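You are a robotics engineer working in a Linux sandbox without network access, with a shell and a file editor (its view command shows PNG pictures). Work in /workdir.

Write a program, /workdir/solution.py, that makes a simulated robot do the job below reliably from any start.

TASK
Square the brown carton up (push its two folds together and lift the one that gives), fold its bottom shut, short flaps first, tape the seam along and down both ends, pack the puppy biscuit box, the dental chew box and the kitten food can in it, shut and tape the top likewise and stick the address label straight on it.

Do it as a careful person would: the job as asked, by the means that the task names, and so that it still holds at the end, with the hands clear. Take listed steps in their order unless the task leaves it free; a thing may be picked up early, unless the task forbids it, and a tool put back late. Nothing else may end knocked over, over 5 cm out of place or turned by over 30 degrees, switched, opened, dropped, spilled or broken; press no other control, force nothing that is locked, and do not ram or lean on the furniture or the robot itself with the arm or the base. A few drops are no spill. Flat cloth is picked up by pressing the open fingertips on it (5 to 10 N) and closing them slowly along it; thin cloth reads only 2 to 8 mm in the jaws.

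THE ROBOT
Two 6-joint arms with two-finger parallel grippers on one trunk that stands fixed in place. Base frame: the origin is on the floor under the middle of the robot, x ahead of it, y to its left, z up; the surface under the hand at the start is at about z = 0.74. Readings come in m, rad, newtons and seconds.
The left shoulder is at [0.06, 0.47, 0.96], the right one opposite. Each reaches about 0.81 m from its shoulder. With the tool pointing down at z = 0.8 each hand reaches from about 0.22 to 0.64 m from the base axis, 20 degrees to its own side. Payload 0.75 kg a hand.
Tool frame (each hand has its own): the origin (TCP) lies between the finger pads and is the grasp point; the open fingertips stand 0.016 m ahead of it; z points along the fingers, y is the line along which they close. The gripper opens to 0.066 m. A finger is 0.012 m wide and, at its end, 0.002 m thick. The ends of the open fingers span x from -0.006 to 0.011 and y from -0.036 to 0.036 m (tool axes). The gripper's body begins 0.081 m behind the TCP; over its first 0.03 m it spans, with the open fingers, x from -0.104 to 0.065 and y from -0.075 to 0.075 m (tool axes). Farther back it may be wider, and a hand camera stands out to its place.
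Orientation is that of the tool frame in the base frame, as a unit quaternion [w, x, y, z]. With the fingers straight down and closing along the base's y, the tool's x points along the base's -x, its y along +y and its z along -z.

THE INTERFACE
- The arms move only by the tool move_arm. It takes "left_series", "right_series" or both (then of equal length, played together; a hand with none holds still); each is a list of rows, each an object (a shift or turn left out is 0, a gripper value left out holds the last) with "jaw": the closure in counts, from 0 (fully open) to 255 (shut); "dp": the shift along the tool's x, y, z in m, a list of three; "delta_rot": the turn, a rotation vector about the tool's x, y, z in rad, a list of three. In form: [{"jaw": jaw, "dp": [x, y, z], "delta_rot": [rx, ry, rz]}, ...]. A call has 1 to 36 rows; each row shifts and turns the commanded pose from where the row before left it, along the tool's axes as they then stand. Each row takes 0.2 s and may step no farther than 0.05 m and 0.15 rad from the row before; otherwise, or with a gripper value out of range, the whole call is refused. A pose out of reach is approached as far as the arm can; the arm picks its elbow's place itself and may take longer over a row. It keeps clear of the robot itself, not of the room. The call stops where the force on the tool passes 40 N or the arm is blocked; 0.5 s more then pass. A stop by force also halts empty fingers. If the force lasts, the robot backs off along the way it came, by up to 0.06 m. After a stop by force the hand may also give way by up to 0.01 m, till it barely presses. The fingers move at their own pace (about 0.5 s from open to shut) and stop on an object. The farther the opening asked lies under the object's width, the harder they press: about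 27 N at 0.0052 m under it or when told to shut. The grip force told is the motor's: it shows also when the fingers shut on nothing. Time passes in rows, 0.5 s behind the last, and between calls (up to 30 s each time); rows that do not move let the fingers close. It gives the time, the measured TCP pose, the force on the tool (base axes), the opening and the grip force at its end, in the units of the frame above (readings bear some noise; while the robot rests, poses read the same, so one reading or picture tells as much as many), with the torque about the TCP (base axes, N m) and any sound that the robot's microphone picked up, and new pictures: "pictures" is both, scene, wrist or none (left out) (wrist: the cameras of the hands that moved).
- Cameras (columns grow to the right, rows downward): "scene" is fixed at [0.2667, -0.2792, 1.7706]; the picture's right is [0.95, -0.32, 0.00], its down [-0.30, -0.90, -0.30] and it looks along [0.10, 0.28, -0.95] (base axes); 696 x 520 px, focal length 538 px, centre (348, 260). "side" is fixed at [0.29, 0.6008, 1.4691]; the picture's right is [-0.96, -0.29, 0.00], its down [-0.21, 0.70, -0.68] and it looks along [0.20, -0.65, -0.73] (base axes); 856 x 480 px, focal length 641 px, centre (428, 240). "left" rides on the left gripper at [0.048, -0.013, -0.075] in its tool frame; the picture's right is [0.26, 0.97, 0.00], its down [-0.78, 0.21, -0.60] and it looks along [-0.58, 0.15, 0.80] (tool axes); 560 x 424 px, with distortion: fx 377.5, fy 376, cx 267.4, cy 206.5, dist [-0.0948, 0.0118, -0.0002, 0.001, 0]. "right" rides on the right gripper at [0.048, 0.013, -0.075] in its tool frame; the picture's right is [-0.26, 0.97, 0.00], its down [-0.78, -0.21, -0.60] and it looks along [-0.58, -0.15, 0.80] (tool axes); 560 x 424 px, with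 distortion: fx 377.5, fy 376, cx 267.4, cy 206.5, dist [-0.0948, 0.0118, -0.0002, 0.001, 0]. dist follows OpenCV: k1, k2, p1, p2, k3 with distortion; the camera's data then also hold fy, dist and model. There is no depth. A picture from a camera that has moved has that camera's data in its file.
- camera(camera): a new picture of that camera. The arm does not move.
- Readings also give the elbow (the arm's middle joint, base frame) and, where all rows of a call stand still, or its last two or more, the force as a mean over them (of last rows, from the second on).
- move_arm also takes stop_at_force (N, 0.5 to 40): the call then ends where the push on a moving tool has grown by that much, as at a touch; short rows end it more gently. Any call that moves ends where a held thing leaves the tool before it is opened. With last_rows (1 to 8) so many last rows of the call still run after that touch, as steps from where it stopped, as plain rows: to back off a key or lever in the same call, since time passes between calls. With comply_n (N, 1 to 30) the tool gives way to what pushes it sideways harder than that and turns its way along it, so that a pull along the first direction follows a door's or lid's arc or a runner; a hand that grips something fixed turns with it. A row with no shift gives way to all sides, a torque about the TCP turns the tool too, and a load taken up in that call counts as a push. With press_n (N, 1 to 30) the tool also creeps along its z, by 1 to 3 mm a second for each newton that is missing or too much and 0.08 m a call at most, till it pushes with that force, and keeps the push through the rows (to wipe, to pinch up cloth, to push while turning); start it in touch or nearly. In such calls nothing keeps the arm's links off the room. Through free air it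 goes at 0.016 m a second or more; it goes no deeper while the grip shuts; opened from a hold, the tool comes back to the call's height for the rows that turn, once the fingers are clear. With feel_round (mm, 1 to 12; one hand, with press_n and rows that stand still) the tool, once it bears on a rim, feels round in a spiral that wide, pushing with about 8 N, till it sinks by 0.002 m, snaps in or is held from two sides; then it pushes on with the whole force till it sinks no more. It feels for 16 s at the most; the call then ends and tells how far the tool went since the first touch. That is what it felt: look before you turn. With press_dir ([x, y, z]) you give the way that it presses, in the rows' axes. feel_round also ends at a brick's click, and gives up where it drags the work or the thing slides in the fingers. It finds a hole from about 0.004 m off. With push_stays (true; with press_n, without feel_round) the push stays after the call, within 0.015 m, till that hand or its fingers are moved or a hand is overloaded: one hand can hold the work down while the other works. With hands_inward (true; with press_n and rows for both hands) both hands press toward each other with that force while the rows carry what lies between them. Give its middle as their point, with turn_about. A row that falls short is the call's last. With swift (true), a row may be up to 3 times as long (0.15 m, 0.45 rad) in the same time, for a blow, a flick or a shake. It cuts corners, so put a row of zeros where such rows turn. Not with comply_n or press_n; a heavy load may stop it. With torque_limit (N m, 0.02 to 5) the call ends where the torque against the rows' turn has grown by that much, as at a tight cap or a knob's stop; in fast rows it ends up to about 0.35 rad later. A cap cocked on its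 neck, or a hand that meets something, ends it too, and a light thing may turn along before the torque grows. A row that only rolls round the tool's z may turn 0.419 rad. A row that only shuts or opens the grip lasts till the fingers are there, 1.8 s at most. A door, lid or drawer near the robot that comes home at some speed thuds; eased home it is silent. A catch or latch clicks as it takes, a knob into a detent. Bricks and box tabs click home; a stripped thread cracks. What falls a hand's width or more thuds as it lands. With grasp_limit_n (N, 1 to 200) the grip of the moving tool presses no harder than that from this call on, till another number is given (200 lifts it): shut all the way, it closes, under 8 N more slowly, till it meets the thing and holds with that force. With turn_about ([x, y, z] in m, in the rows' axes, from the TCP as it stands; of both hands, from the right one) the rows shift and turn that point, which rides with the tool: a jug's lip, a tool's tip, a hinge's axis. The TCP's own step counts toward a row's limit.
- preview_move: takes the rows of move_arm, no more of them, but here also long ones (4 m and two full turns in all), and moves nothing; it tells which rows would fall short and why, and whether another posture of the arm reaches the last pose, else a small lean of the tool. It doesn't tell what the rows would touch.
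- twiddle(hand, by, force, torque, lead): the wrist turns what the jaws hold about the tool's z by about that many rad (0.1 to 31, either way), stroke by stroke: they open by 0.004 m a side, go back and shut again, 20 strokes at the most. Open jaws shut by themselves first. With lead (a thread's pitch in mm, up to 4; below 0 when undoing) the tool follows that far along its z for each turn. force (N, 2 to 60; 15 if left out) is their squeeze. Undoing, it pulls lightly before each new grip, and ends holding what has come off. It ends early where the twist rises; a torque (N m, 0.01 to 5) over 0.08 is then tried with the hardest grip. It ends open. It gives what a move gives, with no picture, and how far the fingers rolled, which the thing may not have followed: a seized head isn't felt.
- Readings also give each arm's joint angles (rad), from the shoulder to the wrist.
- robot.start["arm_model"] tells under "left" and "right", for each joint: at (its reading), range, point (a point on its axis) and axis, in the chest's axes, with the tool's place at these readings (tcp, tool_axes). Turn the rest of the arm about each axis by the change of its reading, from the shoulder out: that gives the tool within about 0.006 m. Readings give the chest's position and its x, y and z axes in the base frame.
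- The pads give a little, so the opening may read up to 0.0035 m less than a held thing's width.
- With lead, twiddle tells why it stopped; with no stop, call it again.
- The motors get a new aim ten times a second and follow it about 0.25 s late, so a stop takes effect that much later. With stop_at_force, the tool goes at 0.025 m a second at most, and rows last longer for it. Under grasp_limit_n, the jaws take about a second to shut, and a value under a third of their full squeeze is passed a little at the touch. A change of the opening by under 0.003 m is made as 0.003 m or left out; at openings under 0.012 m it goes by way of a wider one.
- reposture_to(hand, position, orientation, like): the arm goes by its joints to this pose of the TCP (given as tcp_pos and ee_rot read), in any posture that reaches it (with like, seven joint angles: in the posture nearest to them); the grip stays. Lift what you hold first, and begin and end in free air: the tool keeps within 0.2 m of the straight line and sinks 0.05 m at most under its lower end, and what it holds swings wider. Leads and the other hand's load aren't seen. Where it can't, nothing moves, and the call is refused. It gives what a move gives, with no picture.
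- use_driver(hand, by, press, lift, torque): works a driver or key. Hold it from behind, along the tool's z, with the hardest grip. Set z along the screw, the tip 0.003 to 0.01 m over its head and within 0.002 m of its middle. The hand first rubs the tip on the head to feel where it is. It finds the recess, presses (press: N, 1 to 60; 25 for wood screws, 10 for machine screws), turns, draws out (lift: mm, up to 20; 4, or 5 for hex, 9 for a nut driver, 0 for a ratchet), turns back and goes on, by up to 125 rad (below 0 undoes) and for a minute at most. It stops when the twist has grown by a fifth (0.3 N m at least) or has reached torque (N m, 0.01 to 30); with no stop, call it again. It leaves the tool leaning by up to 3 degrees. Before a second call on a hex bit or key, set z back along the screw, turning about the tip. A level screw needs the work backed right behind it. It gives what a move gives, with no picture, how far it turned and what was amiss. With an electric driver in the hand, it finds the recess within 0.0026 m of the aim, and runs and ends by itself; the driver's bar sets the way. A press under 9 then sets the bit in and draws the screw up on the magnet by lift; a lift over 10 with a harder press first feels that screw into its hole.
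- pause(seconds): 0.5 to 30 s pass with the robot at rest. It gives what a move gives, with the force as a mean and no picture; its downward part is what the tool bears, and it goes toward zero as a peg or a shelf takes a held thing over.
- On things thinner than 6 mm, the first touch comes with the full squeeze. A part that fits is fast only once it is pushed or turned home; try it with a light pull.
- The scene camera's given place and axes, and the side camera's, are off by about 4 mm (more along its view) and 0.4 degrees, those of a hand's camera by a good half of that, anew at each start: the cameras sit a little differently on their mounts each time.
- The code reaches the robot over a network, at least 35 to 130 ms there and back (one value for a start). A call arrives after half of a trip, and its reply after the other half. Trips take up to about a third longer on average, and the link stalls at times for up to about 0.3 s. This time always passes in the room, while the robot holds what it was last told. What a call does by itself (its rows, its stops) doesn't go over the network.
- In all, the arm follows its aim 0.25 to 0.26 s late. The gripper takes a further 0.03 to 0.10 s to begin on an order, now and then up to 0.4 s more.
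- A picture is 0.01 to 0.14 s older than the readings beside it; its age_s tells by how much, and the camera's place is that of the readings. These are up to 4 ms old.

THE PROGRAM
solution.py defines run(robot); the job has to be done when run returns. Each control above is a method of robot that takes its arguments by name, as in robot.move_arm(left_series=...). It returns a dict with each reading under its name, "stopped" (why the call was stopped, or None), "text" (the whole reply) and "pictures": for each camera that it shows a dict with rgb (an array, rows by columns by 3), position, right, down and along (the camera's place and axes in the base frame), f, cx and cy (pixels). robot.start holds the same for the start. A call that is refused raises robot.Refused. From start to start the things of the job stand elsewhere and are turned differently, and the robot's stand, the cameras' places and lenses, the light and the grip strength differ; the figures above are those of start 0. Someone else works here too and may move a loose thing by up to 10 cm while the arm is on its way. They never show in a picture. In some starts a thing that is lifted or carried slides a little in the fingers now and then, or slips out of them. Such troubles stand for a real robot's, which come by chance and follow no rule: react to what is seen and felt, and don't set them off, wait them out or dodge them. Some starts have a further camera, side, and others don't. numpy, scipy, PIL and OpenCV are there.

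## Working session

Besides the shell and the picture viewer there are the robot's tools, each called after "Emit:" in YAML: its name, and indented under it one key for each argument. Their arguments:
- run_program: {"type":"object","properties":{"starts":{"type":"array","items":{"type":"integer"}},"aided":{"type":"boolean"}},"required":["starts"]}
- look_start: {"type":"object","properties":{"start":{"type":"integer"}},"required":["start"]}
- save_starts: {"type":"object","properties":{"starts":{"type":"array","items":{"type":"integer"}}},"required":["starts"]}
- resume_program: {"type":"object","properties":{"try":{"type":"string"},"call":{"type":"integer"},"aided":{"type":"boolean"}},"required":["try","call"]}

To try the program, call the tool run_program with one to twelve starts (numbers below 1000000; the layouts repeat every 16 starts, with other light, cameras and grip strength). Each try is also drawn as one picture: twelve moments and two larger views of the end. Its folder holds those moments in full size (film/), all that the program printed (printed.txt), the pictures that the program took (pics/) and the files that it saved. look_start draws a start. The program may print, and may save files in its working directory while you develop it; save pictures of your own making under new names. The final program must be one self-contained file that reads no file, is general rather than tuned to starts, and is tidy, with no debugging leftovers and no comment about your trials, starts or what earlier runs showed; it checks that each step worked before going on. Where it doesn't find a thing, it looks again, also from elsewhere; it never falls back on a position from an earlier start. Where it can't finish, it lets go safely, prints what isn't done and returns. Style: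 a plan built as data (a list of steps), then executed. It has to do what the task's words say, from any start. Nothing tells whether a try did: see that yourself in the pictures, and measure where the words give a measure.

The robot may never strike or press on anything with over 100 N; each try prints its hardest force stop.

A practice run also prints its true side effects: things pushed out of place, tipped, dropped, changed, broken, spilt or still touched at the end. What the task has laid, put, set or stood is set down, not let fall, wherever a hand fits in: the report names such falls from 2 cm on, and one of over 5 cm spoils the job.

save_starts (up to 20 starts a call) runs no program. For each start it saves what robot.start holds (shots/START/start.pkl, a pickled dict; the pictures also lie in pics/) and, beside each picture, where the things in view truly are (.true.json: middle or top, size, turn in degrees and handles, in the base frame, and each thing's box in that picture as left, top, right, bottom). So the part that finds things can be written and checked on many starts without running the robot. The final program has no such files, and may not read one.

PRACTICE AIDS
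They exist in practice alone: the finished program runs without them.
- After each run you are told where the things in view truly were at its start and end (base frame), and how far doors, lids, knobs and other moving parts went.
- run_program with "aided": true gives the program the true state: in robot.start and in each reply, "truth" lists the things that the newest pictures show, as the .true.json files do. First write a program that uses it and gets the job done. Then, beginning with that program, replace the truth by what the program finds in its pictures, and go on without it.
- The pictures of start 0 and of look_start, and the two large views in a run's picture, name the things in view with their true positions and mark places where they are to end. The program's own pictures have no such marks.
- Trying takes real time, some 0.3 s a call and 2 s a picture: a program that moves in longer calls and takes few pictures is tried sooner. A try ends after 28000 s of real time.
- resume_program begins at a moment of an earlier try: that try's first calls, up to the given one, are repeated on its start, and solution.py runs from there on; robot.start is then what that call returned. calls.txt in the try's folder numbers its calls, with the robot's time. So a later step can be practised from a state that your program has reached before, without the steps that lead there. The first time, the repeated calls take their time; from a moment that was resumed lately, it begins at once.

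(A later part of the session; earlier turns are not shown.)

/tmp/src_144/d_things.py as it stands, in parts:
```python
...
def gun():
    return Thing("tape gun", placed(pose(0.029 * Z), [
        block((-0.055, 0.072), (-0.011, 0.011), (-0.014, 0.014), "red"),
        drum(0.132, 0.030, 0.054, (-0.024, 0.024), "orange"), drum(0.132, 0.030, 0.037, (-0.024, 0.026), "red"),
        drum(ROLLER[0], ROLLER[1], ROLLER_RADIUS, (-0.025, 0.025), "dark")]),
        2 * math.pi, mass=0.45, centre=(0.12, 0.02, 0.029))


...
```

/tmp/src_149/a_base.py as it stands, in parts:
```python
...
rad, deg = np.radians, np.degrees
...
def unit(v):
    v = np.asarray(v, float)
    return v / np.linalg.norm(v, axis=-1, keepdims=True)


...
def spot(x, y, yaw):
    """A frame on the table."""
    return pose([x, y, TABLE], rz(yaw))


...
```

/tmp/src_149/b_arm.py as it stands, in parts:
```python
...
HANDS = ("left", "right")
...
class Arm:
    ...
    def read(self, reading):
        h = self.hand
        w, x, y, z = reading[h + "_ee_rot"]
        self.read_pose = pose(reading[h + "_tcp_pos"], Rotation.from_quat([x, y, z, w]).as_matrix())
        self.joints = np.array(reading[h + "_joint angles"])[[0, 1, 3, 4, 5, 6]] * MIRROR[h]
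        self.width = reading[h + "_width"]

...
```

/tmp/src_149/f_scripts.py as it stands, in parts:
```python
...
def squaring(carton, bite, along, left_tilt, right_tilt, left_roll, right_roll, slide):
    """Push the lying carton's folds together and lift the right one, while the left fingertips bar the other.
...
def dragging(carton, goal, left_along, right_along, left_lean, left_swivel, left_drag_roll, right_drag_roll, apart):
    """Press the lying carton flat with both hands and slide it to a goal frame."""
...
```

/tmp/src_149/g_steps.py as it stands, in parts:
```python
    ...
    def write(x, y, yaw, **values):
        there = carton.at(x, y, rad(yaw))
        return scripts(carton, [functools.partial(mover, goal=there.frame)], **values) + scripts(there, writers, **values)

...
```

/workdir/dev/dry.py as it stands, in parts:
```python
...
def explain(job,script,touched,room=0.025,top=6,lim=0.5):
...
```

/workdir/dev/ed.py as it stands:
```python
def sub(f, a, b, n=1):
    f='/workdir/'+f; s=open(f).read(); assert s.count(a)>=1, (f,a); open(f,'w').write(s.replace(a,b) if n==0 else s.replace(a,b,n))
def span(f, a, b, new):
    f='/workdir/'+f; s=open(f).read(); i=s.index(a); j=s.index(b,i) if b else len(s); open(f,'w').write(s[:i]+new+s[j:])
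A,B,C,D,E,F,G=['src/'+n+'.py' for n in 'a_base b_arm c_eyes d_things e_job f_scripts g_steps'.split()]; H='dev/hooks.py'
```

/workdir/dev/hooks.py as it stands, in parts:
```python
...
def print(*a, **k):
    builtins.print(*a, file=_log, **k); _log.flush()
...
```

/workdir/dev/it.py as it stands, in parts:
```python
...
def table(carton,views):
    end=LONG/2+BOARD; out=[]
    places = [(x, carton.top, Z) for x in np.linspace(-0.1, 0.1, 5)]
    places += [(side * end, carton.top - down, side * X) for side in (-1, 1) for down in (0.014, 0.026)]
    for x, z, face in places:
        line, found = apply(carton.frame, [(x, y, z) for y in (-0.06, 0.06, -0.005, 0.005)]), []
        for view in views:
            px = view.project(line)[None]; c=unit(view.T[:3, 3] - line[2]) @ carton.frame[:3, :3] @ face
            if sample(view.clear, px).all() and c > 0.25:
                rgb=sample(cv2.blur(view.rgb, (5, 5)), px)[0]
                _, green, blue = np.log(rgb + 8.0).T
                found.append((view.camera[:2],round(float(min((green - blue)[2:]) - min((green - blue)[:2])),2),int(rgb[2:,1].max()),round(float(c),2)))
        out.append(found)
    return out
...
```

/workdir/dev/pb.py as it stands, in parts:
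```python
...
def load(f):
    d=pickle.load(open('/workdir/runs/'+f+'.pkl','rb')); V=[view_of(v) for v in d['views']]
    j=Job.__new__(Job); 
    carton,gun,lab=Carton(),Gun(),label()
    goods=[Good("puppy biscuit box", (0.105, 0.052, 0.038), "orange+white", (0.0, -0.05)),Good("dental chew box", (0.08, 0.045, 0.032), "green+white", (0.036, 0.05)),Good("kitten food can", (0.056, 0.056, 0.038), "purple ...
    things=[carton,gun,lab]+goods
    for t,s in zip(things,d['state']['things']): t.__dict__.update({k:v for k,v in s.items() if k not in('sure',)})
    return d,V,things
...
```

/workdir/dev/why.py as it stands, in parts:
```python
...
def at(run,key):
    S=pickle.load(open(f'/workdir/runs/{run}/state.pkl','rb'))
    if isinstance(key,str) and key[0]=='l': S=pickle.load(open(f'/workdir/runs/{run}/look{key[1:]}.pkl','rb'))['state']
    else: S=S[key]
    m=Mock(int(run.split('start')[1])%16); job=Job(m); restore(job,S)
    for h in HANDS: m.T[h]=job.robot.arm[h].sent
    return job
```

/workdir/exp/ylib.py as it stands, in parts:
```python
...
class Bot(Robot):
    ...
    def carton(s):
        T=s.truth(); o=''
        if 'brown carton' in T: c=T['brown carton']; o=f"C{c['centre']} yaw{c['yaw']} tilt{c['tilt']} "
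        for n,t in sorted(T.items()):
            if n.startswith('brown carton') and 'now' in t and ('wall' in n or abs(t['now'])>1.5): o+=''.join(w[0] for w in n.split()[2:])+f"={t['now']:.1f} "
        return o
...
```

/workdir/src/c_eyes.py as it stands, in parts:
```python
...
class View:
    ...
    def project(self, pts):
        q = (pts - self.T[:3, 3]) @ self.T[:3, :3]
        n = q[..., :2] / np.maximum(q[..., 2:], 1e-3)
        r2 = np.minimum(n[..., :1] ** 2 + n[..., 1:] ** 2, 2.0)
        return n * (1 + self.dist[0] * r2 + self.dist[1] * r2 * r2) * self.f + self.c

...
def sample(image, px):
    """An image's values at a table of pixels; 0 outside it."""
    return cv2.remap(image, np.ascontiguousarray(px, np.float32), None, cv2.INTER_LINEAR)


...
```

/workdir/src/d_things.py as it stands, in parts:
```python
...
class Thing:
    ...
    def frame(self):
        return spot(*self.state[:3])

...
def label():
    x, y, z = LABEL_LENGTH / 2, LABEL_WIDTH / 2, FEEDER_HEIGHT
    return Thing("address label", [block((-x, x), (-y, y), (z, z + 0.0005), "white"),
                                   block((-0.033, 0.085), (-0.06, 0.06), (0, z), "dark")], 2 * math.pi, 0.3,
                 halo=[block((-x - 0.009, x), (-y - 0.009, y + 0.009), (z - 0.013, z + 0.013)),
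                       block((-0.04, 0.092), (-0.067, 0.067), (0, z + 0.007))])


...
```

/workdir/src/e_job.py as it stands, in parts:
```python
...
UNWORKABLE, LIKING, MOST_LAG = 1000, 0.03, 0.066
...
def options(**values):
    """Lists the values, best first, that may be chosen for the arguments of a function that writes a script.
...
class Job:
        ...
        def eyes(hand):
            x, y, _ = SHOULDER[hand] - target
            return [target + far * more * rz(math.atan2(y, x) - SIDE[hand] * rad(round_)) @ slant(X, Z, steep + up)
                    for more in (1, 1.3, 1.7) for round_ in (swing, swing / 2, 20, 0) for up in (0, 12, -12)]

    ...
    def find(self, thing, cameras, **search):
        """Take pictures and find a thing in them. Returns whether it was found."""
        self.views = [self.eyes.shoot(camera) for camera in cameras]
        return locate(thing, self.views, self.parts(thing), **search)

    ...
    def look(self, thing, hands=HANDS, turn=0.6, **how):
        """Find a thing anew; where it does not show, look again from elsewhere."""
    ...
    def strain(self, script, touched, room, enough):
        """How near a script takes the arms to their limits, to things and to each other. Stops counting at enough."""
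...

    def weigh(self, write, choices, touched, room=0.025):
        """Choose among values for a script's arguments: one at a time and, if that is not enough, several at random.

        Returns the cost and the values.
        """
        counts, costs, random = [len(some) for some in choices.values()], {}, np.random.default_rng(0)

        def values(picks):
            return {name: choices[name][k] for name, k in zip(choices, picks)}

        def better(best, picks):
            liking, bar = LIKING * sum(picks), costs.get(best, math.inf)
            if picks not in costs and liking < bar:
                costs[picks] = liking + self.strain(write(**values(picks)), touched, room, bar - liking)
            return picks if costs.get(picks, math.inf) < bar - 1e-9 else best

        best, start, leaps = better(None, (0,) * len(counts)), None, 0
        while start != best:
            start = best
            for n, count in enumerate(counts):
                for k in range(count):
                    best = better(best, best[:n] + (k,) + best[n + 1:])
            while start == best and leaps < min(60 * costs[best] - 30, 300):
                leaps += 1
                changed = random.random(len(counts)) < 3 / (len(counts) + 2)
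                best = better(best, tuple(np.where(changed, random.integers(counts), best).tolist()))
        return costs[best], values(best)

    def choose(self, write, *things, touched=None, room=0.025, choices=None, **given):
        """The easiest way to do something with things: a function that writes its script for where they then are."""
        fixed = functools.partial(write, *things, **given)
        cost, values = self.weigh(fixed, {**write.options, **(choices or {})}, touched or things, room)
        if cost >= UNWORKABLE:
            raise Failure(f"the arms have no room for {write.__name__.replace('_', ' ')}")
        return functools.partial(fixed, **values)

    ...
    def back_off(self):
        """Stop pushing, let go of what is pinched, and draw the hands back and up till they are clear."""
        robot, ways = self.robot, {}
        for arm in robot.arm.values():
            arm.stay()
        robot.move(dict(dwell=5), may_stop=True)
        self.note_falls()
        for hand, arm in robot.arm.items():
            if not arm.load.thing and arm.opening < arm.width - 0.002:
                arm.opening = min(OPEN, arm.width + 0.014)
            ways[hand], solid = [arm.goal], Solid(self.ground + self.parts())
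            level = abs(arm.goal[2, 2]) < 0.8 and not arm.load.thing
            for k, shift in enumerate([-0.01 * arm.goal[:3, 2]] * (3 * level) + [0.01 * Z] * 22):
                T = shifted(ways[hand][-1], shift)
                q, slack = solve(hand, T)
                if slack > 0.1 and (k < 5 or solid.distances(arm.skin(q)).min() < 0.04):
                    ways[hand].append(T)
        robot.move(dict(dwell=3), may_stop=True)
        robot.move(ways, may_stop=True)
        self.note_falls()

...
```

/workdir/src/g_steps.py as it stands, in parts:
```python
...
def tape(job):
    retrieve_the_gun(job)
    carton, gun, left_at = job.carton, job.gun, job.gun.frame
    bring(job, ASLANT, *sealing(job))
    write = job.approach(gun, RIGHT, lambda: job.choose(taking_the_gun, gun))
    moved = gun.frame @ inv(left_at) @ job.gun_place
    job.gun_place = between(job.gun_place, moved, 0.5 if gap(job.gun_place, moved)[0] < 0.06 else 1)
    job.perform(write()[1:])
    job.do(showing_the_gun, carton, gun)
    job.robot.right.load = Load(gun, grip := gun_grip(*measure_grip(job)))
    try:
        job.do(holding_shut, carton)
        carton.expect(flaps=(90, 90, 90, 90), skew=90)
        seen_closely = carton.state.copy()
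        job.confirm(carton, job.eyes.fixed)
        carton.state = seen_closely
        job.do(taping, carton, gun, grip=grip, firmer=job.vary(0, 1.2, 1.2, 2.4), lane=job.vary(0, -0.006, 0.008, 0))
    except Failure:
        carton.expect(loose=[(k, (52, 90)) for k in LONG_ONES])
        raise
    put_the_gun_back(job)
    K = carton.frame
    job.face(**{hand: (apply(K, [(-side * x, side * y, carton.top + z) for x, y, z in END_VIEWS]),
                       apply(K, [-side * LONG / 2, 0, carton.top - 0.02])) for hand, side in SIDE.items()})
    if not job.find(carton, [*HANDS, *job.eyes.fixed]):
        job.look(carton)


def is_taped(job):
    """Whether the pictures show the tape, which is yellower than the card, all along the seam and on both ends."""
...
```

```bash
cd /workdir && python3 - <<'E'
import sys; sys.path.insert(0,'dev')
from ed import *
sub(G,'''    if not job.find(carton, [*HANDS, *job.eyes.fixed]):
        job.look(carton)


def is_taped''','''    if not (job.find(carton, [*HANDS, *job.eyes.fixed]) and is_taped(job)):
        of_the_ends = job.views
        job.look(carton, steep=64, far=0.4)
        job.views += of_the_ends


def is_taped''')
sub(G,'''            px = view.project(line)[None]
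            if sample(view.clear, px).all() and unit(view.T[:3, 3] - line[2]) @ carton.frame[:3, :3] @ face > 0.25:
                _, green, blue = np.log(sample(cv2.blur(view.rgb, (5, 5)), px)[0] + 8.0).T
                found.append(min((green - blue)[2:]) - min((green - blue)[:2]))
''','''            px, facing = view.project(line)[None], unit(view.T[:3, 3] - line[2]) @ carton.frame[:3, :3] @ face
            clear = sample(view.clear, px)[0] > 0
            if clear[2:].all() and clear[:2].any() and facing > 0.25:
                _, green, blue = np.log(sample(cv2.blur(view.rgb, (5, 5)), px)[0] + 8.0).T
                found.append(min((green - blue)[2:]) - min((green - blue)[:2][clear[:2]]))
''')
E
sed -i 's/if sample(view.clear, px).all() and c > 0.25:/cl=sample(view.clear,px)[0]>0\n            if cl[2:].all() and cl[:2].any() and c > 0.25:/; s/min((green - blue)\[:2\]))/min((green - blue)[:2][cl[:2]]))/' dev/it.py; python3 dev/it.py '149_*' '144_*' '141_*' | grep -v "\[\]$" | cut -c1-200; sed -n 8,60p runs/149_start403/log.txt | cut -c1-200
```

```text
141_start202 565 -0.01 -0.02 0.44 0.42 0.39 0.02 0.02 -- -- [(0, [('le', -0.01, 163, 0.8), ('ri', -0.02, 175, 0.75), ('si', -0.01, 130, 0.59)]), (1, [('le', -0.02, 166, 0.76), ('ri', -0.05, 179, 0.75)
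141_start208 180 0.55 0.53 0.57 0.49 0.56 0.00 -0.01 0.35 0.34 [(5, [('le', 0.0, 142, 0.56), ('si', -0.01, 123, 0.26)]), (6, [('le', -0.01, 141, 0.54), ('si', -0.01, 120, 0.26)])]
141_start208 237 0.54 0.54 0.53 0.50 0.57 0.03 0.00 0.32 0.35 [(5, [('le', 0.03, 135, 0.56)]), (6, [('le', 0.0, 135, 0.54)])]
141_start208 294 0.54 0.52 0.57 0.54 0.55 0.00 -0.00 0.35 0.36 [(5, [('le', 0.0, 122, 0.56)]), (6, [('le', -0.0, 122, 0.55)])]
141_start211 468 0.46 0.49 0.56 0.51 0.21 -0.01 -0.00 0.17 0.40 [(5, [('le', -0.01, 106, 0.58)]), (6, [('le', -0.0, 105, 0.57)]), (7, [('ri', 0.17, 90, 0.59)])]
141_start211 525 0.49 0.50 0.57 0.50 0.47 0.02 0.01 0.36 0.38 [(5, [('le', 0.02, 111, 0.58)]), (6, [('le', 0.01, 108, 0.56)])]
144_start304 464 0.53 0.63 0.58 0.58 0.51 0.58 0.55 -0.01 0.35 [(7, [('ri', -0.01, 129, 0.61)])]
144_start305 489 0.05 0.01 0.01 0.01 0.01 0.03 0.04 -- -- [(0, [('sc', 0.05, 125, 0.42), ('si', -0.03, 88, 0.74)]), (1, [('sc', 0.01, 198, 0.41), ('si', -0.0, 91, 0.74)]), (2, [('sc', 0.01, 196, 0.4),
STEP 1 square the carton up [30] t=55.5
  plan scripts 1.0 left_tilt:15 right_tilt:-15 slide:0.03
  plan squaring 1.0 left_tilt:15 right_tilt:-15 slide:0.03
  see[33] brown carton q0.61/1 [368,-192] [92,178,0,0,0,0] err[-6,-2,0] -0.1 | C[373,-189,742] y-88 t0 wall=2.0 
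   .[34] l[364,-58,762] m[1,3,-3] F[-1,2,1] w0 r[378,-483,772] m[0,-1,0] F[0,0,1] w24 C[373,-189,742] y-88 t0 wall=2.0  
   .[35] l[364,-58,741] m[-2,0,-1] F[-3,6,6] w0 r[379,-500,748] m[-1,4,0] F[-4,3,9] w23 C[373,-189,742] y-88 t0 wall=2.0  
   .[36] l[364,-58,741] m[-1,-1,-1] F[-5,10,12] w0 r[379,-500,748] m[-1,4,1] F[-4,4,8] w23 C[373,-189,742] y-88 t0 wall=2.0  
   .[37] l[364,-71,742] m[0,-6,1] F[-4,12,1] w0 r[378,-470,752] m[1,-2,1] F[2,-7,-2] w26 C[372,-194,742] y-88 t0 wall=2.0  
   .[38] l[364,-71,742] m[0,-8,3] F[-2,22,1] w0 r[378,-470,752] m[0,-2,1] F[3,-19,-2] w28 C[373,-195,742] y-88 t0 wall=2.1  
   .[39] l[364,-71,742] m[0,-9,3] F[-4,25,0] w0 r[378,-469,770] m[0,-2,2] F[4,-22,-2] w29 C[373,-196,748] y-88 t2 wall=2.1  
   .[40] l[364,-71,742] m[1,-7,1] F[-3,13,4] w0 r[377,-448,831] m[2,-16,2] F[0,-13,0] w27 C[373,-193,765] y-88 t11 wall=2.0  
   .[41] l[364,-59,744] m[1,-3,0] F[2,-5,-1] w0 r[378,-482,754] m[0,-6,-1] F[-2,1,1] w24 C[372,-179,742] y-89 t0 wall=2.0  
Trouble, trying to square the carton up: the carton tilts and does not open.
   .[42]  C[372,-178,742] y-89 t0 wall=2.0  
   .[43]  C[372,-178,743] y-89 t0 wall=2.0  
   .[44] l[365,-62,794] m[0,0,1] F[1,-2,-2] w0 r[378,-488,803] m[0,-2,-1] F[-1,1,-2] w24 C[372,-176,777] y-89 t8 wall=2.0  
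  see[46] brown carton q0.54/1 [369,-178] [89,167,0,0,0,0] err[-6,0,-7] -2.1 | C[372,-176,777] y-89 t8 wall=2.0 
   MOVED [49] red tape gun [472,-545,769]->[473,-565,769]
  see[51] brown carton q0.73/1 [324,-232] [98,178,0,0,0,0] err[-6,-2,0] -0.5 | C[329,-230,742] y-82 t0 wall=2.0 
  CHECK FAILED
  plan scripts 1025.1 along:0.035 left_roll:-1 slide:0.03
  plan write 6452.0 x:0.38 y:-0.04 along:0.02 left_tilt:-15 slide:0.03 left_along:0.04 left_drag_roll:-1
  plan squaring 1025.1 along:0.035 left_roll:-1 slide:0.03
Trouble, trying to square the carton up: the arms have no room for squaring.
   .[52]  C[329,-230,742] y-82 t0 wall=2.0  thud
   .[53]  C[329,-230,742] y-82 t0 wall=2.0  
   .[54] l[282,-110,1010] m[1,0,2] F[0,-1,-2] w66 r[242,-348,1019] m[-2,0,0] F[-1,1,-2] w66 C[329,-230,742] y-82 t0 wall=2.0  
  see[56] brown carton q0.83/1 [324,-230] [98,178,0,0,0,0] err[-6,0,0] -0.5 | C[329,-230,742] y-82 t0 wall=2.0 
  see[61] brown carton q0.70/1 [323,-233] [98,178,0,0,0,0] err[-6,-4,-1] -0.4 | C[329,-230,742] y-82 t0 wall=2.0 
  CHECK FAILED
  plan scripts 1019.2 along:-0.02 right_tilt:-15 slide:0.03
  plan write 6442.1 x:0.38 y:-0.04 along:0.02 left_tilt:-15 slide:0.03 left_along:0.04 left_drag_roll:-1
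  plan squaring 1019.2 along:-0.02 right_tilt:-15 slide:0.03
Trouble, trying to square the carton up: the arms have no room for squaring.
   .[62]  C[329,-230,742] y-82 t0 wall=2.0  
   .[63]  C[329,-230,742] y-82 t0 wall=2.0  
   .[64] l[259,-155,989] m[-1,0,2] F[1,0,-2] w66 r[203,-392,1006] m[0,-1,2] F[0,-2,-2] w66 C[329,-230,742] y-82 t0 wall=2.0  
  see[66] brown carton q0.83/1 [323,-230] [98,178,0,0,0,0] err[-6,0,0] -0.4 | C[329,-230,742] y-82 t0 wall=2.0 
  see[71] brown carton q0.70/1 [324,-233] [98,178,0,0,0,0] err[-6,-3,-1] -0.4 | C[329,-230,742] y-82 t0 wall=2.0 
  CHECK FAILED
  plan scripts 1007.9 along:0.02 left_roll:-1 slide:0.03
  plan write 6443.0 x:0.38 y:-0.04 along:0.02 left_tilt:-15 slide:0.03 left_along:0.04 left_drag_roll:-1
  plan squaring 1007.9 along:0.02 left_roll:-1 slide:0.03
Trouble, trying to square the carton up: the arms have no room for squaring.
   .[72]  C[329,-230,742] y-82 t0 wall=2.0  
   .[73]  C[329,-230,742] y-82 t0 wall=2.0  
   .[74] l[260,-153,989] m[0,-1,4] F[1,0,-2] w66 r[201,-394,1002] m[0,-2,-1] F[0,-1,-1] w66 C[329,-230,742] y-82 t0 wall=2.0  
  see[76] brown carton q0.83/1 [324,-230] [98,178,0,0,0,0] err[-6,0,0] -0.4 | C[329,-230,742] y-82 t0 wall=2.0 
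  see[81] brown carton q0.70/1 [324,-233] [98,178,0,0,0,0] err[-6,-3,-1] -0.5 | C[329,-230,742] y-82 t0 wall=2.0 
  CHECK FAILED
  plan scripts 1025.4 along:0.02 left_roll:-1 slide:0.03
  plan write 6441.4 x:0.38 y:-0.04 along:0.02 left_tilt:-15 slide:0.03 left_along:0.04 left_drag_roll:-1
  plan squaring 1025.4 along:0.02 left_roll:-1 slide:0.03
```

```bash
cd /workdir && cat dev/why.py | cut -c1-260; sed -n 8,100p runs/149_start411/log.txt | grep -v "^   \.\[" | cut -c1-190
```

```text
"""helpers: job = at(run, call) restores a snapshot into a mock job"""
import sys,os; argv=sys.argv; sys.argv=['x']; __name__='why'
exec(open('/workdir/dev/dry.py').read())
_h=open('/workdir/dev/hooks.py').read(); exec(_h[_h.index('def restore'):_h.index('KEEP, FIRST')])
def at(run,key):
    S=pickle.load(open(f'/workdir/runs/{run}/state.pkl','rb'))
    if isinstance(key,str) and key[0]=='l': S=pickle.load(open(f'/workdir/runs/{run}/look{key[1:]}.pkl','rb'))['state']
    else: S=S[key]
    m=Mock(int(run.split('start')[1])%16); job=Job(m); restore(job,S)
    for h in HANDS: m.T[h]=job.robot.arm[h].sent
    return job
STEP 1 square the carton up [30] t=54.1
  plan scripts 3.0 along:0.035 left_tilt:15 left_roll:-1 slide:0.09
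  plan squaring 3.0 along:0.035 left_tilt:15 left_roll:-1 slide:0.09
  see[33] brown carton q0.69/1 [373,-158] [104,178,0,0,0,0] err[5,0,0] 0.0 | C[369,-159,742] y-76 t0 wall=2.0 
  see[49] brown carton q0.60/1 [397,-244] [105,151,0,0,0,0] err[9,4,-2] 0.1 | C[388,-249,742] y-75 t0 wall=31 
  CHECK FAILED
  plan write 3219.5 x:0.42 y:-0.01 yaw:85 along:0.02 left_tilt:-15 left_along:0.04 left_lean:30 left_swivel:25
  plan dragging 3216.0 left_along:0.04 left_lean:30 left_drag_roll:-1
Trouble, trying to square the carton up: the arms have no room for dragging.
  see[54] brown carton q0.66/1 [397,-243] [105,151,0,0,0,0] err[9,5,-2] 0.1 | C[388,-249,742] y-75 t0 wall=31 
  see[59] brown carton q0.62/1 [397,-243] [105,151,0,0,0,0] err[9,4,-2] 0.1 | C[388,-249,742] y-75 t0 wall=31 
  CHECK FAILED
  plan write 3219.4 x:0.42 y:-0.01 yaw:85 along:0.02 left_tilt:-15 left_along:0.04 left_lean:30 left_swivel:25
  plan dragging 3216.0 left_along:0.04 left_lean:30 left_drag_roll:-1
Trouble, trying to square the carton up: the arms have no room for dragging.
  see[64] brown carton q0.66/1 [397,-244] [105,151,0,0,0,0] err[9,4,-2] 0.1 | C[388,-249,742] y-75 t0 wall=31 
  see[69] brown carton q0.63/1 [398,-245] [105,151,0,0,0,0] err[10,2,-3] 0.1 | C[388,-249,742] y-75 t0 wall=31 
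  CHECK FAILED
  plan write 4244.3 x:0.42 y:-0.01 yaw:85 along:0.02 left_tilt:-15 left_along:0.04 left_lean:30 left_swivel:25
  plan dragging 3216.1 left_along:0.04 left_lean:30 left_drag_roll:-1
Trouble, trying to square the carton up: the arms have no room for dragging.
  see[74] brown carton q0.66/1 [398,-244] [105,151,0,0,0,0] err[10,4,-2] 0.1 | C[388,-249,742] y-75 t0 wall=31 
  see[79] brown carton q0.62/1 [398,-247] [105,151,0,0,0,0] err[10,1,-3] 0.2 | C[388,-249,742] y-75 t0 wall=31 
  CHECK FAILED
  plan write 1.2 x:0.4 y:-0.15 yaw:85 along:0.035 left_tilt:-15 left_roll:-1 slide:0.03 left_along:0.08 left_lean:30 left_drag_roll:-1
  plan dragging 0.6 left_along:0.08 left_lean:30 left_drag_roll:-1
   TXT 82 stopped in row 13 (right hand): the force on the tool passed its limit at 57 N (the readings are from after the stop); the commanded pose is now the m
Trouble, trying to square the carton up: a move was stopped (stopped in row 13 (right hand): the force on the tool passed its limit at 57 N (the readings are from after the stop); the comman
  see[87] brown carton q0.59/1 [395,-232] [104,170,0,0,0,0] err[7,-2,-17] -0.0 | C[388,-230,758] y-76 t7 wall=3.4 
  see[94] brown carton q0.66/1 [387,-208] [104,161,0,0,0,0] err[8,2,-3] -0.0 | C[380,-210,743] y-76 t1 wall=20 
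  CHECK FAILED
  plan scripts 0.3 along:0.02 slide:0.05
  plan squaring 0.3 along:0.02 slide:0.05
  see[97] brown carton q0.57/1 [392,-206] [104,161,0,0,0,0] err[13,5,-2] 0.3 | C[380,-210,743] y-76 t1 wall=20 
  see[110] brown carton q0.65/4 [373,-146] [102,156,0,0,0,0] err[9,2,-2] 0.0 | C[365,-150,742] y-78 t0 wall=26 
  CHECK FAILED
  plan scripts 1.2 along:0.035 left_roll:-1 slide:0.12
  plan nudging 0.0 
  plan nudging 0.0 
  see[112] kitten food  q0.77/1 [336,37] 0 err[8,1] 30.0 z0.759 t0
   MOVED [116] kitten food can [330,33,759]->[328,71,759]
  see[120] kitten food  q0.77/1 [335,72] 0 err[7,1] 31.0 z0.759 t0
  plan squaring 1.0 along:0.02 left_tilt:15 left_roll:-1 slide:0.14
  see[123] brown carton q0.56/1 [368,-151] [102,153,0,0,0,0] err[2,0,2] 0.1 | C[365,-150,742] y-78 t0 wall=26 
  see[136] brown carton q0.59/1 [409,-316] [102,87,0,0,0,0] err[9,2,0] -0.6 | C[400,-318,742] y-77 t0 wall=93 
STEP 2 stand the carton up [136] t=313.1
  plan standing_up 0.6 to_x:0.38 roll:60 above:0.045 right_tilt:8
```

```bash
cd /workdir && grep -n "def explain" -A22 dev/dry.py | cut -c1-240; sed -n 60,82p runs/149_start411/log.txt | cut -c1-220; for r in runs/14[149]_*; do echo -n "$(basename $r): "; awk '/^STEP 1 /{p=1} /^STEP 2 /{p=0} p' $r/log.txt | grep -o "plan squaring\|plan dragging\|tilts\|slipped off\|no room\|was stopped\|plan nudging\|never" | sed 's/plan //' | cut -c1-5 | tr '\n' ' '; echo; done
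```

```text
38:def explain(job,script,touched,room=0.025,top=6,lim=0.5):
39-    "labelled worst margins of a script"
40-    named=[('furn',p) for p in job.furniture]+[(t.name[:7],p) for t in job.things if t not in touched and all(t is not a.load.thing for a in job.robot.arm.values()) for p in t.parts+t.bounds]
41-    solid=Solid([p for _,p in named]); arms=job.robot.arm; L={}
42-    def note(i,what,m,raw): 
43-        if m<L.get((i,what),(9,))[0]: L[(i,what)]=(m,raw)
44-    def near(P): d=solid.distances(P); return named[d.argmin()][0],d.min()
45-    stations={h:[(a.goal,a.push,a.opening)] for h,a in arms.items()}; joints={h:a.q for h,a in arms.items()}; loads={h:a.load for h,a in arms.items()}
46-    for i,leg in enumerate(script):
47-        loads.update(leg.get('load',{})); P={**(P if i else {h:a.push for h,a in arms.items()}),**leg.get('push',{})}
48-        if 'sweep' in leg:
49-            n,d=near(leg['sweep']); note(i,'sweep-'+n,(d+0.003)/room,d); rest=np.percentile(np.append(leg['sweep'][leg['sweep'][:,2]<TABLE+0.01,0],1),15)-job.edge; note(i,'edge',(rest+0.01)/0.03,rest)
50-        hands=[h for h in HANDS if h in leg]; stations={h:w[-1:] for h,w in stations.items()}; coarse=99 if 'travel' in leg else 1
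51-        lay_out(stations,**{**motion(leg),'push':None,'dwell':0,'speed':0.05*coarse,'turn':0.3*coarse})
52-        for k in range(1,len(stations['left']) if hands else 0):
53-            for h in hands:
54-                T,_,o=stations[h][k]; last=joints[h]; joints[h],slack=solve(h,T); q=joints[h]; tips,body=arm_skin(h,q,o)
55-                m=np.concatenate([q-LIMITS[:,0],LIMITS[:,1]-q]); note(i,h[0]+('-reach' if slack<m.min()-1e-6 else f'-q{m.argmin()%6}'),slack/0.25,slack)
56-                note(i,h[0]+'-jump',(1.6*coarse-np.abs(q-last).max())/0.8,0)
57-                n,d=near(np.vstack([tips,apply(T,loads[h].skin)])); note(i,h[0]+'-tips-'+n,(d+0.008)/room,d)
58-                n,d=near(body); note(i,h[0]+'-body-'+n,(d+0.003)/room,d); d=body[:,2].min()-TABLE; note(i,h[0]+'-table',(d+0.003)/room,d)
59-            right=arm_parts('right',joints['right'],stations['right'][k][2])+placed(stations['right'][k][0],loads['right'].parts)
60-            d=Solid(right).distances(np.vstack(arm_skin('left',joints['left'],stations['left'][k][2]))).min(); note(i,'arms',(d+0.005)/0.025,d); d=room_between({h:joints[h]+give(h,joints[h],loads[h],P[h]) for h in HANDS},{h:stations[h][k
  see[87] brown carton q0.59/1 [395,-232] [104,170,0,0,0,0] err[7,-2,-17] -0.0 | C[388,-230,758] y-76 t7 wall=3.4 
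  see[94] brown carton q0.66/1 [387,-208] [104,161,0,0,0,0] err[8,2,-3] -0.0 | C[380,-210,743] y-76 t1 wall=20 
  CHECK FAILED
  plan scripts 0.3 along:0.02 slide:0.05
  plan squaring 0.3 along:0.02 slide:0.05
  see[97] brown carton q0.57/1 [392,-206] [104,161,0,0,0,0] err[13,5,-2] 0.3 | C[380,-210,743] y-76 t1 wall=20 
   .[98] l[339,-81,762] m[0,1,-1] F[0,0,1] w0 r[440,-475,817] m[-1,-1,0] F[0,-1,1] w40 C[380,-210,743] y-76 t1 wall=20  
   .[99] l[339,-81,741] m[-1,1,-3] F[0,1,1] w0 C[380,-210,743] y-76 t1 wall=20  
   .[100] l[339,-81,741] m[-1,1,-5] F[-5,7,7] w0 C[380,-210,743] y-76 t1 wall=20  
   .[101] l[342,-93,742] m[2,-4,-3] F[-5,15,1] w0 r[436,-462,797] m[1,4,5] F[4,-10,1] w42 C[379,-211,742] y-76 t0 wall=23  
   .[105] r[417,-387,970] m[1,-2,3] F[0,0,-1] w40 C[365,-150,742] y-78 t0 wall=26  
  see[110] brown carton q0.65/4 [373,-146] [102,156,0,0,0,0] err[9,2,-2] 0.0 | C[365,-150,742] y-78 t0 wall=26 
  CHECK FAILED
  plan scripts 1.2 along:0.035 left_roll:-1 slide:0.12
  plan nudging 0.0 
  plan nudging 0.0 
  see[112] kitten food  q0.77/1 [336,37] 0 err[8,1] 30.0 z0.759 t0
   .[113] l[336,37,793] m[1,-1,1] F[1,0,1] w20 C[365,-150,742] y-78 t0 wall=26  
   .[114] l[336,37,776] m[-2,2,-2] F[0,0,12] w20 C[365,-150,742] y-78 t0 wall=26  
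   .[115] l[336,37,776] m[1,-1,-2] F[-4,6,8] w20 C[365,-150,742] y-78 t0 wall=26  
   MOVED [116] kitten food can [330,33,759]->[328,71,759]
   .[116] l[336,77,848] m[1,-2,1] F[0,0,-2] w20 C[365,-150,742] y-78 t0 wall=26  
  see[120] kitten food  q0.77/1 [335,72] 0 err[7,1] 31.0 z0.759 t0
141_start201: squar was s squar was s squar squar 
141_start202: squar squar 
141_start204: dragg squar squar 
141_start205: squar squar 
141_start206: dragg nudgi nudgi nudgi nudgi squar squar 
141_start208: squar squar 
141_start210: nudgi nudgi squar slipp nudgi squar slipp nudgi squar squar 
141_start211: squar squar 
141_start212: dragg squar squar 
141_start213: squar squar 
141_start214: nudgi nudgi squar squar 
141_start215: squar squar 
144_start304: squar squar 
144_start305: nudgi nudgi squar squar 
144_start306: dragg nudgi nudgi squar squar 
144_start307: squar squar 
144_start308: dragg squar squar 
144_start310: nudgi nudgi squar squar 
144_start312: dragg nudgi nudgi squar squar 
144_start313: squar squar 
144_start314: squar squar 
144_start315: squar squar 
144_start318: dragg nudgi nudgi squar squar 
144_start319: squar squar 
149_start400: squar squar 
149_start401: nudgi nudgi squar squar 
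149_start402: dragg nudgi nudgi squar squar 
149_start403: squar tilts squar no ro squar no ro squar no ro squar no ro squar no ro squar no ro squar no ro 
149_start404: dragg squar squar 
149_start405: squar squar 
149_start406: nudgi nudgi squar squar 
149_start407: squar squar 
149_start408: dragg nudgi nudgi squar squar 
149_start409: squar was s squar tilts squar squar 
149_start410: squar squar 
149_start411: squar dragg no ro dragg no ro dragg no ro dragg was s squar nudgi nudgi squar 
```

```bash
cd /workdir && cat > dev/w1.py <<'E'
exec(open('/workdir/dev/why.py').read())
for run,key,goal,kw in (('149_start403','l51',(0.38,-0.04,90),dict(left_along=0.04,left_drag_roll=-1)),('149_start411','l49',(0.42,-0.01,85),dict(left_along=0.04,left_lean=30,left_drag_roll=-1))):
    job=at(run,key); c=job.carton; print(run,c.state,job.edge,job.gun.state,[g.state for g in job.goods],job.label.state)
    v={k:x[0] for k,x in dragging.options.items()}; v.update(kw)
    s=dragging(c,spot(goal[0],goal[1],rad(goal[2])),**v); print(job.strain(s,(c,),0.025,1e9)); explain(job,s,(c,),top=8)
    cost,v=job.weigh(functools.partial(squaring,c,bite=0.008),squaring.options,(c,)); print(cost,v); explain(job,squaring(c,0.008,**v),(c,),top=5)
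E
python3 dev/w1.py 2>&1 | cut -c1-400; sed -n 45,59p runs/149_start411/log.txt | cut -c1-250
```

```text
149_start403 [ 0.324 -0.232  1.702  3.108  0.     0.     0.     0.   ] 0.21800000000000005 [ 0.368 -0.554 -0.005] [array([ 0.406,  0.066, -2.052]), array([0.316, 0.172, 0.111]), array([0.289, 0.067, 0.   ])] [ 0.541  0.12  -0.111]
3231.22713442584
1032.2294346355445 {'along': 0.02, 'left_tilt': 0, 'right_tilt': 0, 'left_roll': -1, 'right_roll': 1, 'slide': 0.03}
149_start411 [ 0.397 -0.244  1.834  2.633  0.     0.     0.     0.   ] 0.28100000000000014 [ 0.407 -0.544  0.184] [array([0.493, 0.108, 1.848]), array([ 0.356,  0.147, -3.01 ]), array([0.336, 0.036, 0.   ])] [ 0.601  0.085 -0.145]
3215.9081202034645
0.6906926091307367 {'along': 0.035, 'left_tilt': 0, 'right_tilt': 0, 'left_roll': 1, 'right_roll': 1, 'slide': 0}
   .[70]  C[388,-249,742] y-75 t0 wall=31  
   .[71]  C[388,-249,742] y-75 t0 wall=31  
   .[72] l[360,-144,1027] m[0,0,1] F[-4,6,-2] w66 r[274,-377,1041] m[-1,-2,1] F[0,-1,-2] w66 C[388,-249,742] y-75 t0 wall=31  
  see[74] brown carton q0.66/1 [398,-244] [105,151,0,0,0,0] err[10,4,-2] 0.1 | C[388,-249,742] y-75 t0 wall=31 
  see[79] brown carton q0.62/1 [398,-247] [105,151,0,0,0,0] err[10,1,-3] 0.2 | C[388,-249,742] y-75 t0 wall=31 
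  CHECK FAILED
  plan write 1.2 x:0.4 y:-0.15 yaw:85 along:0.035 left_tilt:-15 left_roll:-1 slide:0.03 left_along:0.08 left_lean:30 left_drag_roll:-1
  plan dragging 0.6 left_along:0.08 left_lean:30 left_drag_roll:-1
   .[81] l[297,-181,845] m[-1,-1,1] F[0,-1,2] w0 r[427,-353,848] m[-1,0,0] F[1,0,2] w0 C[388,-249,742] y-75 t0 wall=31  
   TXT 82 stopped in row 13 (right hand): the force on the tool passed its limit at 57 N (the readings are from after the stop); the commanded pose is now the m
   .[82] l[292,-175,748] m[0,0,0] F[1,0,2] w0 r[428,-348,784] m[0,0,0] F[0,1,2] w0 C[388,-229,759] y-76 t7 wall=2.0  
Trouble, trying to square the carton up: a move was stopped (stopped in row 13 (right hand): the force on the tool passed its limit at 57 N (the readings are from after the stop); the commanded pose is now the measured one).
   .[83]  C[388,-229,759] y-76 t7 wall=2.0  
   .[84]  C[388,-229,759] y-76 t7 wall=2.0  
   .[85] l[292,-175,748] m[1,-1,2] F[3,-5,0] w0 r[428,-348,864] m[3,-2,7] F[0,0,-1] w0 C[388,-230,758] y-76 t7 wall=3.4  
```

```bash
cd /workdir && sed -i 's/explain(job,s,(c,),top=8)/print(explain(job,s,(c,),top=8))/; s/explain(job,squaring(c,0.008,\*\*v),(c,),top=5)/print(explain(job,squaring(c,0.008,**v),(c,),top=5))/' dev/w1.py && python3 dev/w1.py 2>&1 | cut -c1-500; sed -n 196,262p src/f_scripts.py
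```

```text
149_start403 [ 0.324 -0.232  1.702  3.108  0.     0.     0.     0.   ] 0.21800000000000005 [ 0.368 -0.554 -0.005] [array([ 0.406,  0.066, -2.052]), array([0.316, 0.172, 0.111]), array([0.289, 0.067, 0.   ])] [ 0.541  0.12  -0.111]
3231.22713442584
sweep-puppy b -0.009@4(4-4); l-q1 0.118@2(2-2) /8
1032.2294346355445 {'along': 0.02, 'left_tilt': 0, 'right_tilt': 0, 'left_roll': -1, 'right_roll': 1, 'slide': 0.03}
r-tips-tape gu -0.010@5(2-9); sweep-tape gu -0.001@21(21-21) /22
149_start411 [ 0.397 -0.244  1.834  2.633  0.     0.     0.     0.   ] 0.28100000000000014 [ 0.407 -0.544  0.184] [array([0.493, 0.108, 1.848]), array([ 0.356,  0.147, -3.01 ]), array([0.336, 0.036, 0.   ])] [ 0.601  0.085 -0.145]
3215.9081202034645
sweep-puppy b -0.009@4(4-4); l-tips-kitten  -0.006@4(4-4); l-q1 0.050@2(2-2) /8
0.6906926091307367 {'along': 0.035, 'left_tilt': 0, 'right_tilt': 0, 'left_roll': 1, 'right_roll': 1, 'slide': 0}
l-q4 0.106@16(16-16); l-body-kitten  0.008@16(16-16) /20

@options(slide_roll=(1, -1), slide_lean=(10, 25, 40, -10), slide_at=(0, -0.03, 0.03))
def sliding(carton, goal, slide_roll, slide_lean, slide_at):
    """Press the long flaps shut with the open right hand and slide the carton to a goal frame."""
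    own, way = apply(inv(carton.frame), skin(carton.parts, 0.05)), unit((goal - carton.frame)[:3, 3] + 0.004 * Z)

    def right(done, z, force=0.0, pull=0.0, **more):
        grip = tip([slide_at, 0, carton.top + 0.002 + z], aim(slant(-Z, X, slide_lean), y=slide_roll * Y))
        return dict(right=between(carton.frame, goal, done) @ grip, push=dict(right=pull * way - force * Z), speed=0.008,
                    **more)

    return [right(0, 0.1, travel=True, jaws=dict(right=OPEN)), right(0, 0.07, feel=RIGHT), right(0, 0.045),
            right(0, 0.03, 4), right(0, 0, 9, dwell=1, feel=RIGHT),
            *[right(done, 0, 9, 3, turn=0.04, sweep=apply(between(carton.frame, goal, done), own)) for done in (0.5, 1)],
            right(1, 0, 9, dwell=1), right(1, 0.03), right(1, 0.1)]


@options(flap=(3, 1), roll=(1, -1), along=(0, -0.04, 0.04), lean=(0, -20, 20), bow=(0, -0.03, -0.06, 0.03))
def shifting(carton, goal, flap, roll, along, lean, bow):
    """Pinch an upright long flap and slide the carton to a goal frame."""
    K, side = carton.frame, 2 - flap
    point = vec(along, side * (WIDE + BOARD) / 2, carton.middle + LONG_HINGE)
    grip = pose(point + (FLAP - 0.022) * slant(Z, -side * Y, deg(carton.state[4 + flap])),
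                aim(slant(-Z, X, lean), y=roll * Y))
    own = apply(inv(K), skin(carton.parts, 0.05))
    frames = [shifted(between(K, goal, done), bow * math.sin(math.pi * done) * Y) for done in np.linspace(0, 1, 7)[1:]]
    return [dict(right=shifted(K @ grip, 0.06 * Z), travel=True, jaws=dict(right=0.045)),
            dict(right=K @ grip, speed=0.012, check=arrived(RIGHT, 0.012, "pinching the flap")),
            dict(jaws=dict(right=SHUT), dwell=5),
            *[dict(right=T @ grip, sweep=apply(T, own), speed=0.012, turn=0.07) for T in frames],
            dict(dwell=1),
            dict(jaws=dict(right=0.045), dwell=3, may_stop=True),
            dict(right=shifted(goal @ grip, 0.06 * Z))]


@options(x=(0.40, 0.42, 0.38, 0.44), y=(-0.235, -0.22, -0.25, -0.205), **shifting.options)
def making_room(carton, x, y, **how):
    """Slide the carton to the right, away from where the hands pass things over."""
    return shifting(carton, spot(x, y, 0), **how)


@options(left_short_roll=(1, -1), right_short_roll=(1, -1), short_lean=(0, 8, -8))
def folding_short_flaps(carton, left_short_roll, right_short_roll, short_lean):
    """Bend both short flaps in at once, far enough for them to stay nearly flat."""
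    K, rolls = carton.frame, dict(left=left_short_roll, right=right_short_roll)
    peak = 136 if carton.stance == "on flaps" else 126

    def both(angle, force=0.0, out=0.0):
        leg = dict(push={}, speed=0.007)
        for hand, flap in (("left", 2), ("right", 0)):
            inward, at = SIDE[hand] * X, max(angle, deg(carton.state[4 + flap]))
            hinge, face = (carton.middle + SHORT_HINGE) * Z - inward * (LONG + BOARD) / 2, slant(-inward, Z, at)
            lean = np.interp(at, (0, 90, 125, 136), (50, 36, 29, 23)) + short_lean
            leg[hand] = K @ tip(hinge + 0.066 * slant(Z, inward, at) + (BOARD + out) * face,
                                aim(slant(-Z, inward, lean), x=rolls[hand] * inward))
            leg["push"][hand] = -force * K[:3, :3] @ face
        return leg

    return [dict(both(-20, out=0.04), travel=True, jaws=dict(left=SHUT, right=SHUT)),
            dict(both(-20, out=0.012), speed=0.012, feel=HANDS),
            *[both(angle, np.interp(angle, (0, 8, 30), (0, 2.5, 6))) for angle in (0, 8, 16, 30, 45, 60, 75, 90, 105, 118)],
            dict(both(peak, 6), dwell=25),
            both(110, 2.5), both(90), both(70),
            dict(both(60, out=0.04), speed=0.02)]


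@options(left_swivel=(15, 0, 30, -15), right_swivel=(0, 15, -15, 30, -30), press_end=(-1, 1), press_swivel=(0, -10, 10),
```

```bash
cd /workdir && cat > dev/w1.py <<'E'
exec(open('/workdir/dev/why.py').read())
for run,key in (('149_start403','l51'),('149_start411','l49')):
  for goal in ((0.40,-0.15,85),(0.38,-0.17,90),(0.44,-0.11,90)):
    job=at(run,key); c=job.carton; G=spot(goal[0],goal[1],rad(goal[2]))
    cost,v=job.weigh(functools.partial(dragging,c,G),dragging.options,(c,)); print(run,goal,round(cost,1),v); print('   ',explain(job,dragging(c,G,**v),(c,),top=8))
    t=c.at(goal[0],goal[1],rad(goal[2]))
    cost,v=job.weigh(functools.partial(squaring,t,bite=0.008),squaring.options,(c,)); print('   sq',round(cost,1),v); print('   ',explain(job,squaring(t,0.008,**v),(c,),top=5))
E
python3 dev/w1.py 2>&1 | cut -c1-300
```

```text
149_start403 (0.4, -0.15, 85) 3057.1 {'left_along': 0, 'right_along': 0, 'left_lean': 30, 'left_swivel': 0, 'left_drag_roll': 1, 'right_drag_roll': 1, 'apart': 0.2}
    sweep-tape gu -0.005@3(3-3) /8
   sq 8.0 {'along': 0.02, 'left_tilt': 0, 'right_tilt': 0, 'left_roll': 1, 'right_roll': 1, 'slide': 0.09}
    sweep-tape gu -0.001@21(21-21); l-body-puppy b -0.001@18(15-18); l-tips-puppy b -0.002@3(2-5); l-q1 0.111@17(17-17) /22
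149_start403 (0.38, -0.17, 90) 3158.0 {'left_along': 0, 'right_along': 0, 'left_lean': 30, 'left_swivel': 0, 'left_drag_roll': 1, 'right_drag_roll': 1, 'apart': 0.2}
    sweep-tape gu -0.007@3(3-3) /8
   sq 2.8 {'along': 0.035, 'left_tilt': 0, 'right_tilt': 0, 'left_roll': 1, 'right_roll': 1, 'slide': 0.07}
    sweep-tape gu -0.001@21(21-21); l-body-puppy b 0.009@15(15-15) /22
149_start403 (0.44, -0.11, 90) 1.3 {'left_along': 0, 'right_along': 0, 'left_lean': 30, 'left_swivel': 0, 'left_drag_roll': 1, 'right_drag_roll': 1, 'apart': 0.2}
    sweep-puppy b 0.005@4(4-4); l-body-address 0.006@4(4-6) /8
   sq 2127.1 {'along': -0.02, 'left_tilt': 15, 'right_tilt': 25, 'left_roll': -1, 'right_roll': 1, 'slide': 0.14}
    l-q1 -0.025@17(16-21); sweep-tape gu -0.001@21(21-21); l-body-address -0.001@3(2-14); l-body-puppy b 0.002@15(15-16); l-tips-puppy b -0.002@3(3-12) /22
149_start411 (0.4, -0.15, 85) 0.8 {'left_along': 0.04, 'right_along': 0, 'left_lean': 30, 'left_swivel': 0, 'left_drag_roll': 1, 'right_drag_roll': 1, 'apart': 0.2}
    l-q1 0.050@2(2-2) /8
   sq 0.1 {'along': 0.02, 'left_tilt': 0, 'right_tilt': 0, 'left_roll': -1, 'right_roll': 1, 'slide': 0}
     /20
149_start411 (0.38, -0.17, 90) 0.6 {'left_along': 0.08, 'right_along': 0, 'left_lean': 30, 'left_swivel': 0, 'left_drag_roll': -1, 'right_drag_roll': 1, 'apart': 0.2}
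    l-q1 0.084@2(2-2); edge 0.005@4(4-4) /8
   sq 0.1 {'along': -0.02, 'left_tilt': 0, 'right_tilt': 0, 'left_roll': -1, 'right_roll': 1, 'slide': 0}
     /20
149_start411 (0.44, -0.11, 90) 1.9 {'left_along': 0.04, 'right_along': 0, 'left_lean': 30, 'left_swivel': 0, 'left_drag_roll': 1, 'right_drag_roll': 1, 'apart': 0.2}
    l-q1 0.050@2(2-2); sweep-kitten  0.003@4(4-4) /8
   sq 0.2 {'along': 0.035, 'left_tilt': 0, 'right_tilt': 0, 'left_roll': -1, 'right_roll': 1, 'slide': 0.05}
     /20
```

```bash
cd /workdir && python3 - <<'E'
import sys; sys.path.insert(0,'dev')
from ed import *
sub(E,'''            level = abs(arm.goal[2, 2]) < 0.8 and not arm.load.thing
            for k, shift in enumerate([-0.01 * arm.goal[:3, 2]] * (3 * level) + [0.01 * Z] * 22):''','''            for k, shift in enumerate([-0.01 * arm.goal[:3, 2]] * (0 if arm.load.thing else 3) + [0.01 * Z] * 22):''')
span(E,'    def weigh(','    def choose(','''    def weigh(self, write, choices, touched, room=0.025, restarts=0):
        """Choose among values for a script's arguments: one at a time and, if that is not enough, several at random.

        While no workable choice is found, the search begins anew at a random one. Returns the cost and the values.
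        """
        counts, costs, random = [len(some) for some in choices.values()], {}, np.random.default_rng(restarts)

        def values(picks):
            return {name: choices[name][k] for name, k in zip(choices, picks)}

        def better(best, picks):
            liking, bar = LIKING * sum(picks), costs.get(best, math.inf)
            if picks not in costs and liking < bar:
                costs[picks] = liking + self.strain(write(**values(picks)), touched, room, bar - liking)
            return picks if costs.get(picks, math.inf) < bar - 1e-9 else best

        found = self.weigh(write, choices, touched, room, restarts - 1) if restarts else (math.inf, None)
        if found[0] < UNWORKABLE:
            return found
        best, start, leaps = better(None, tuple((random.integers(counts) * bool(restarts)).tolist())), None, 0
        while start != best:
            start = best
            for n, count in enumerate(counts):
                for k in range(count):
                    best = better(best, best[:n] + (k,) + best[n + 1:])
            while start == best and leaps < min(60 * costs[best] - 30, 300):
                leaps += 1
                changed = random.random(len(counts)) < 3 / (len(counts) + 2)
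                best = better(best, tuple(np.where(changed, random.integers(counts), best).tolist()))
        return min(found, (costs[best], values(best)), key=lambda result: result[0])

''')
E
echo
```

```text
(no output)
```

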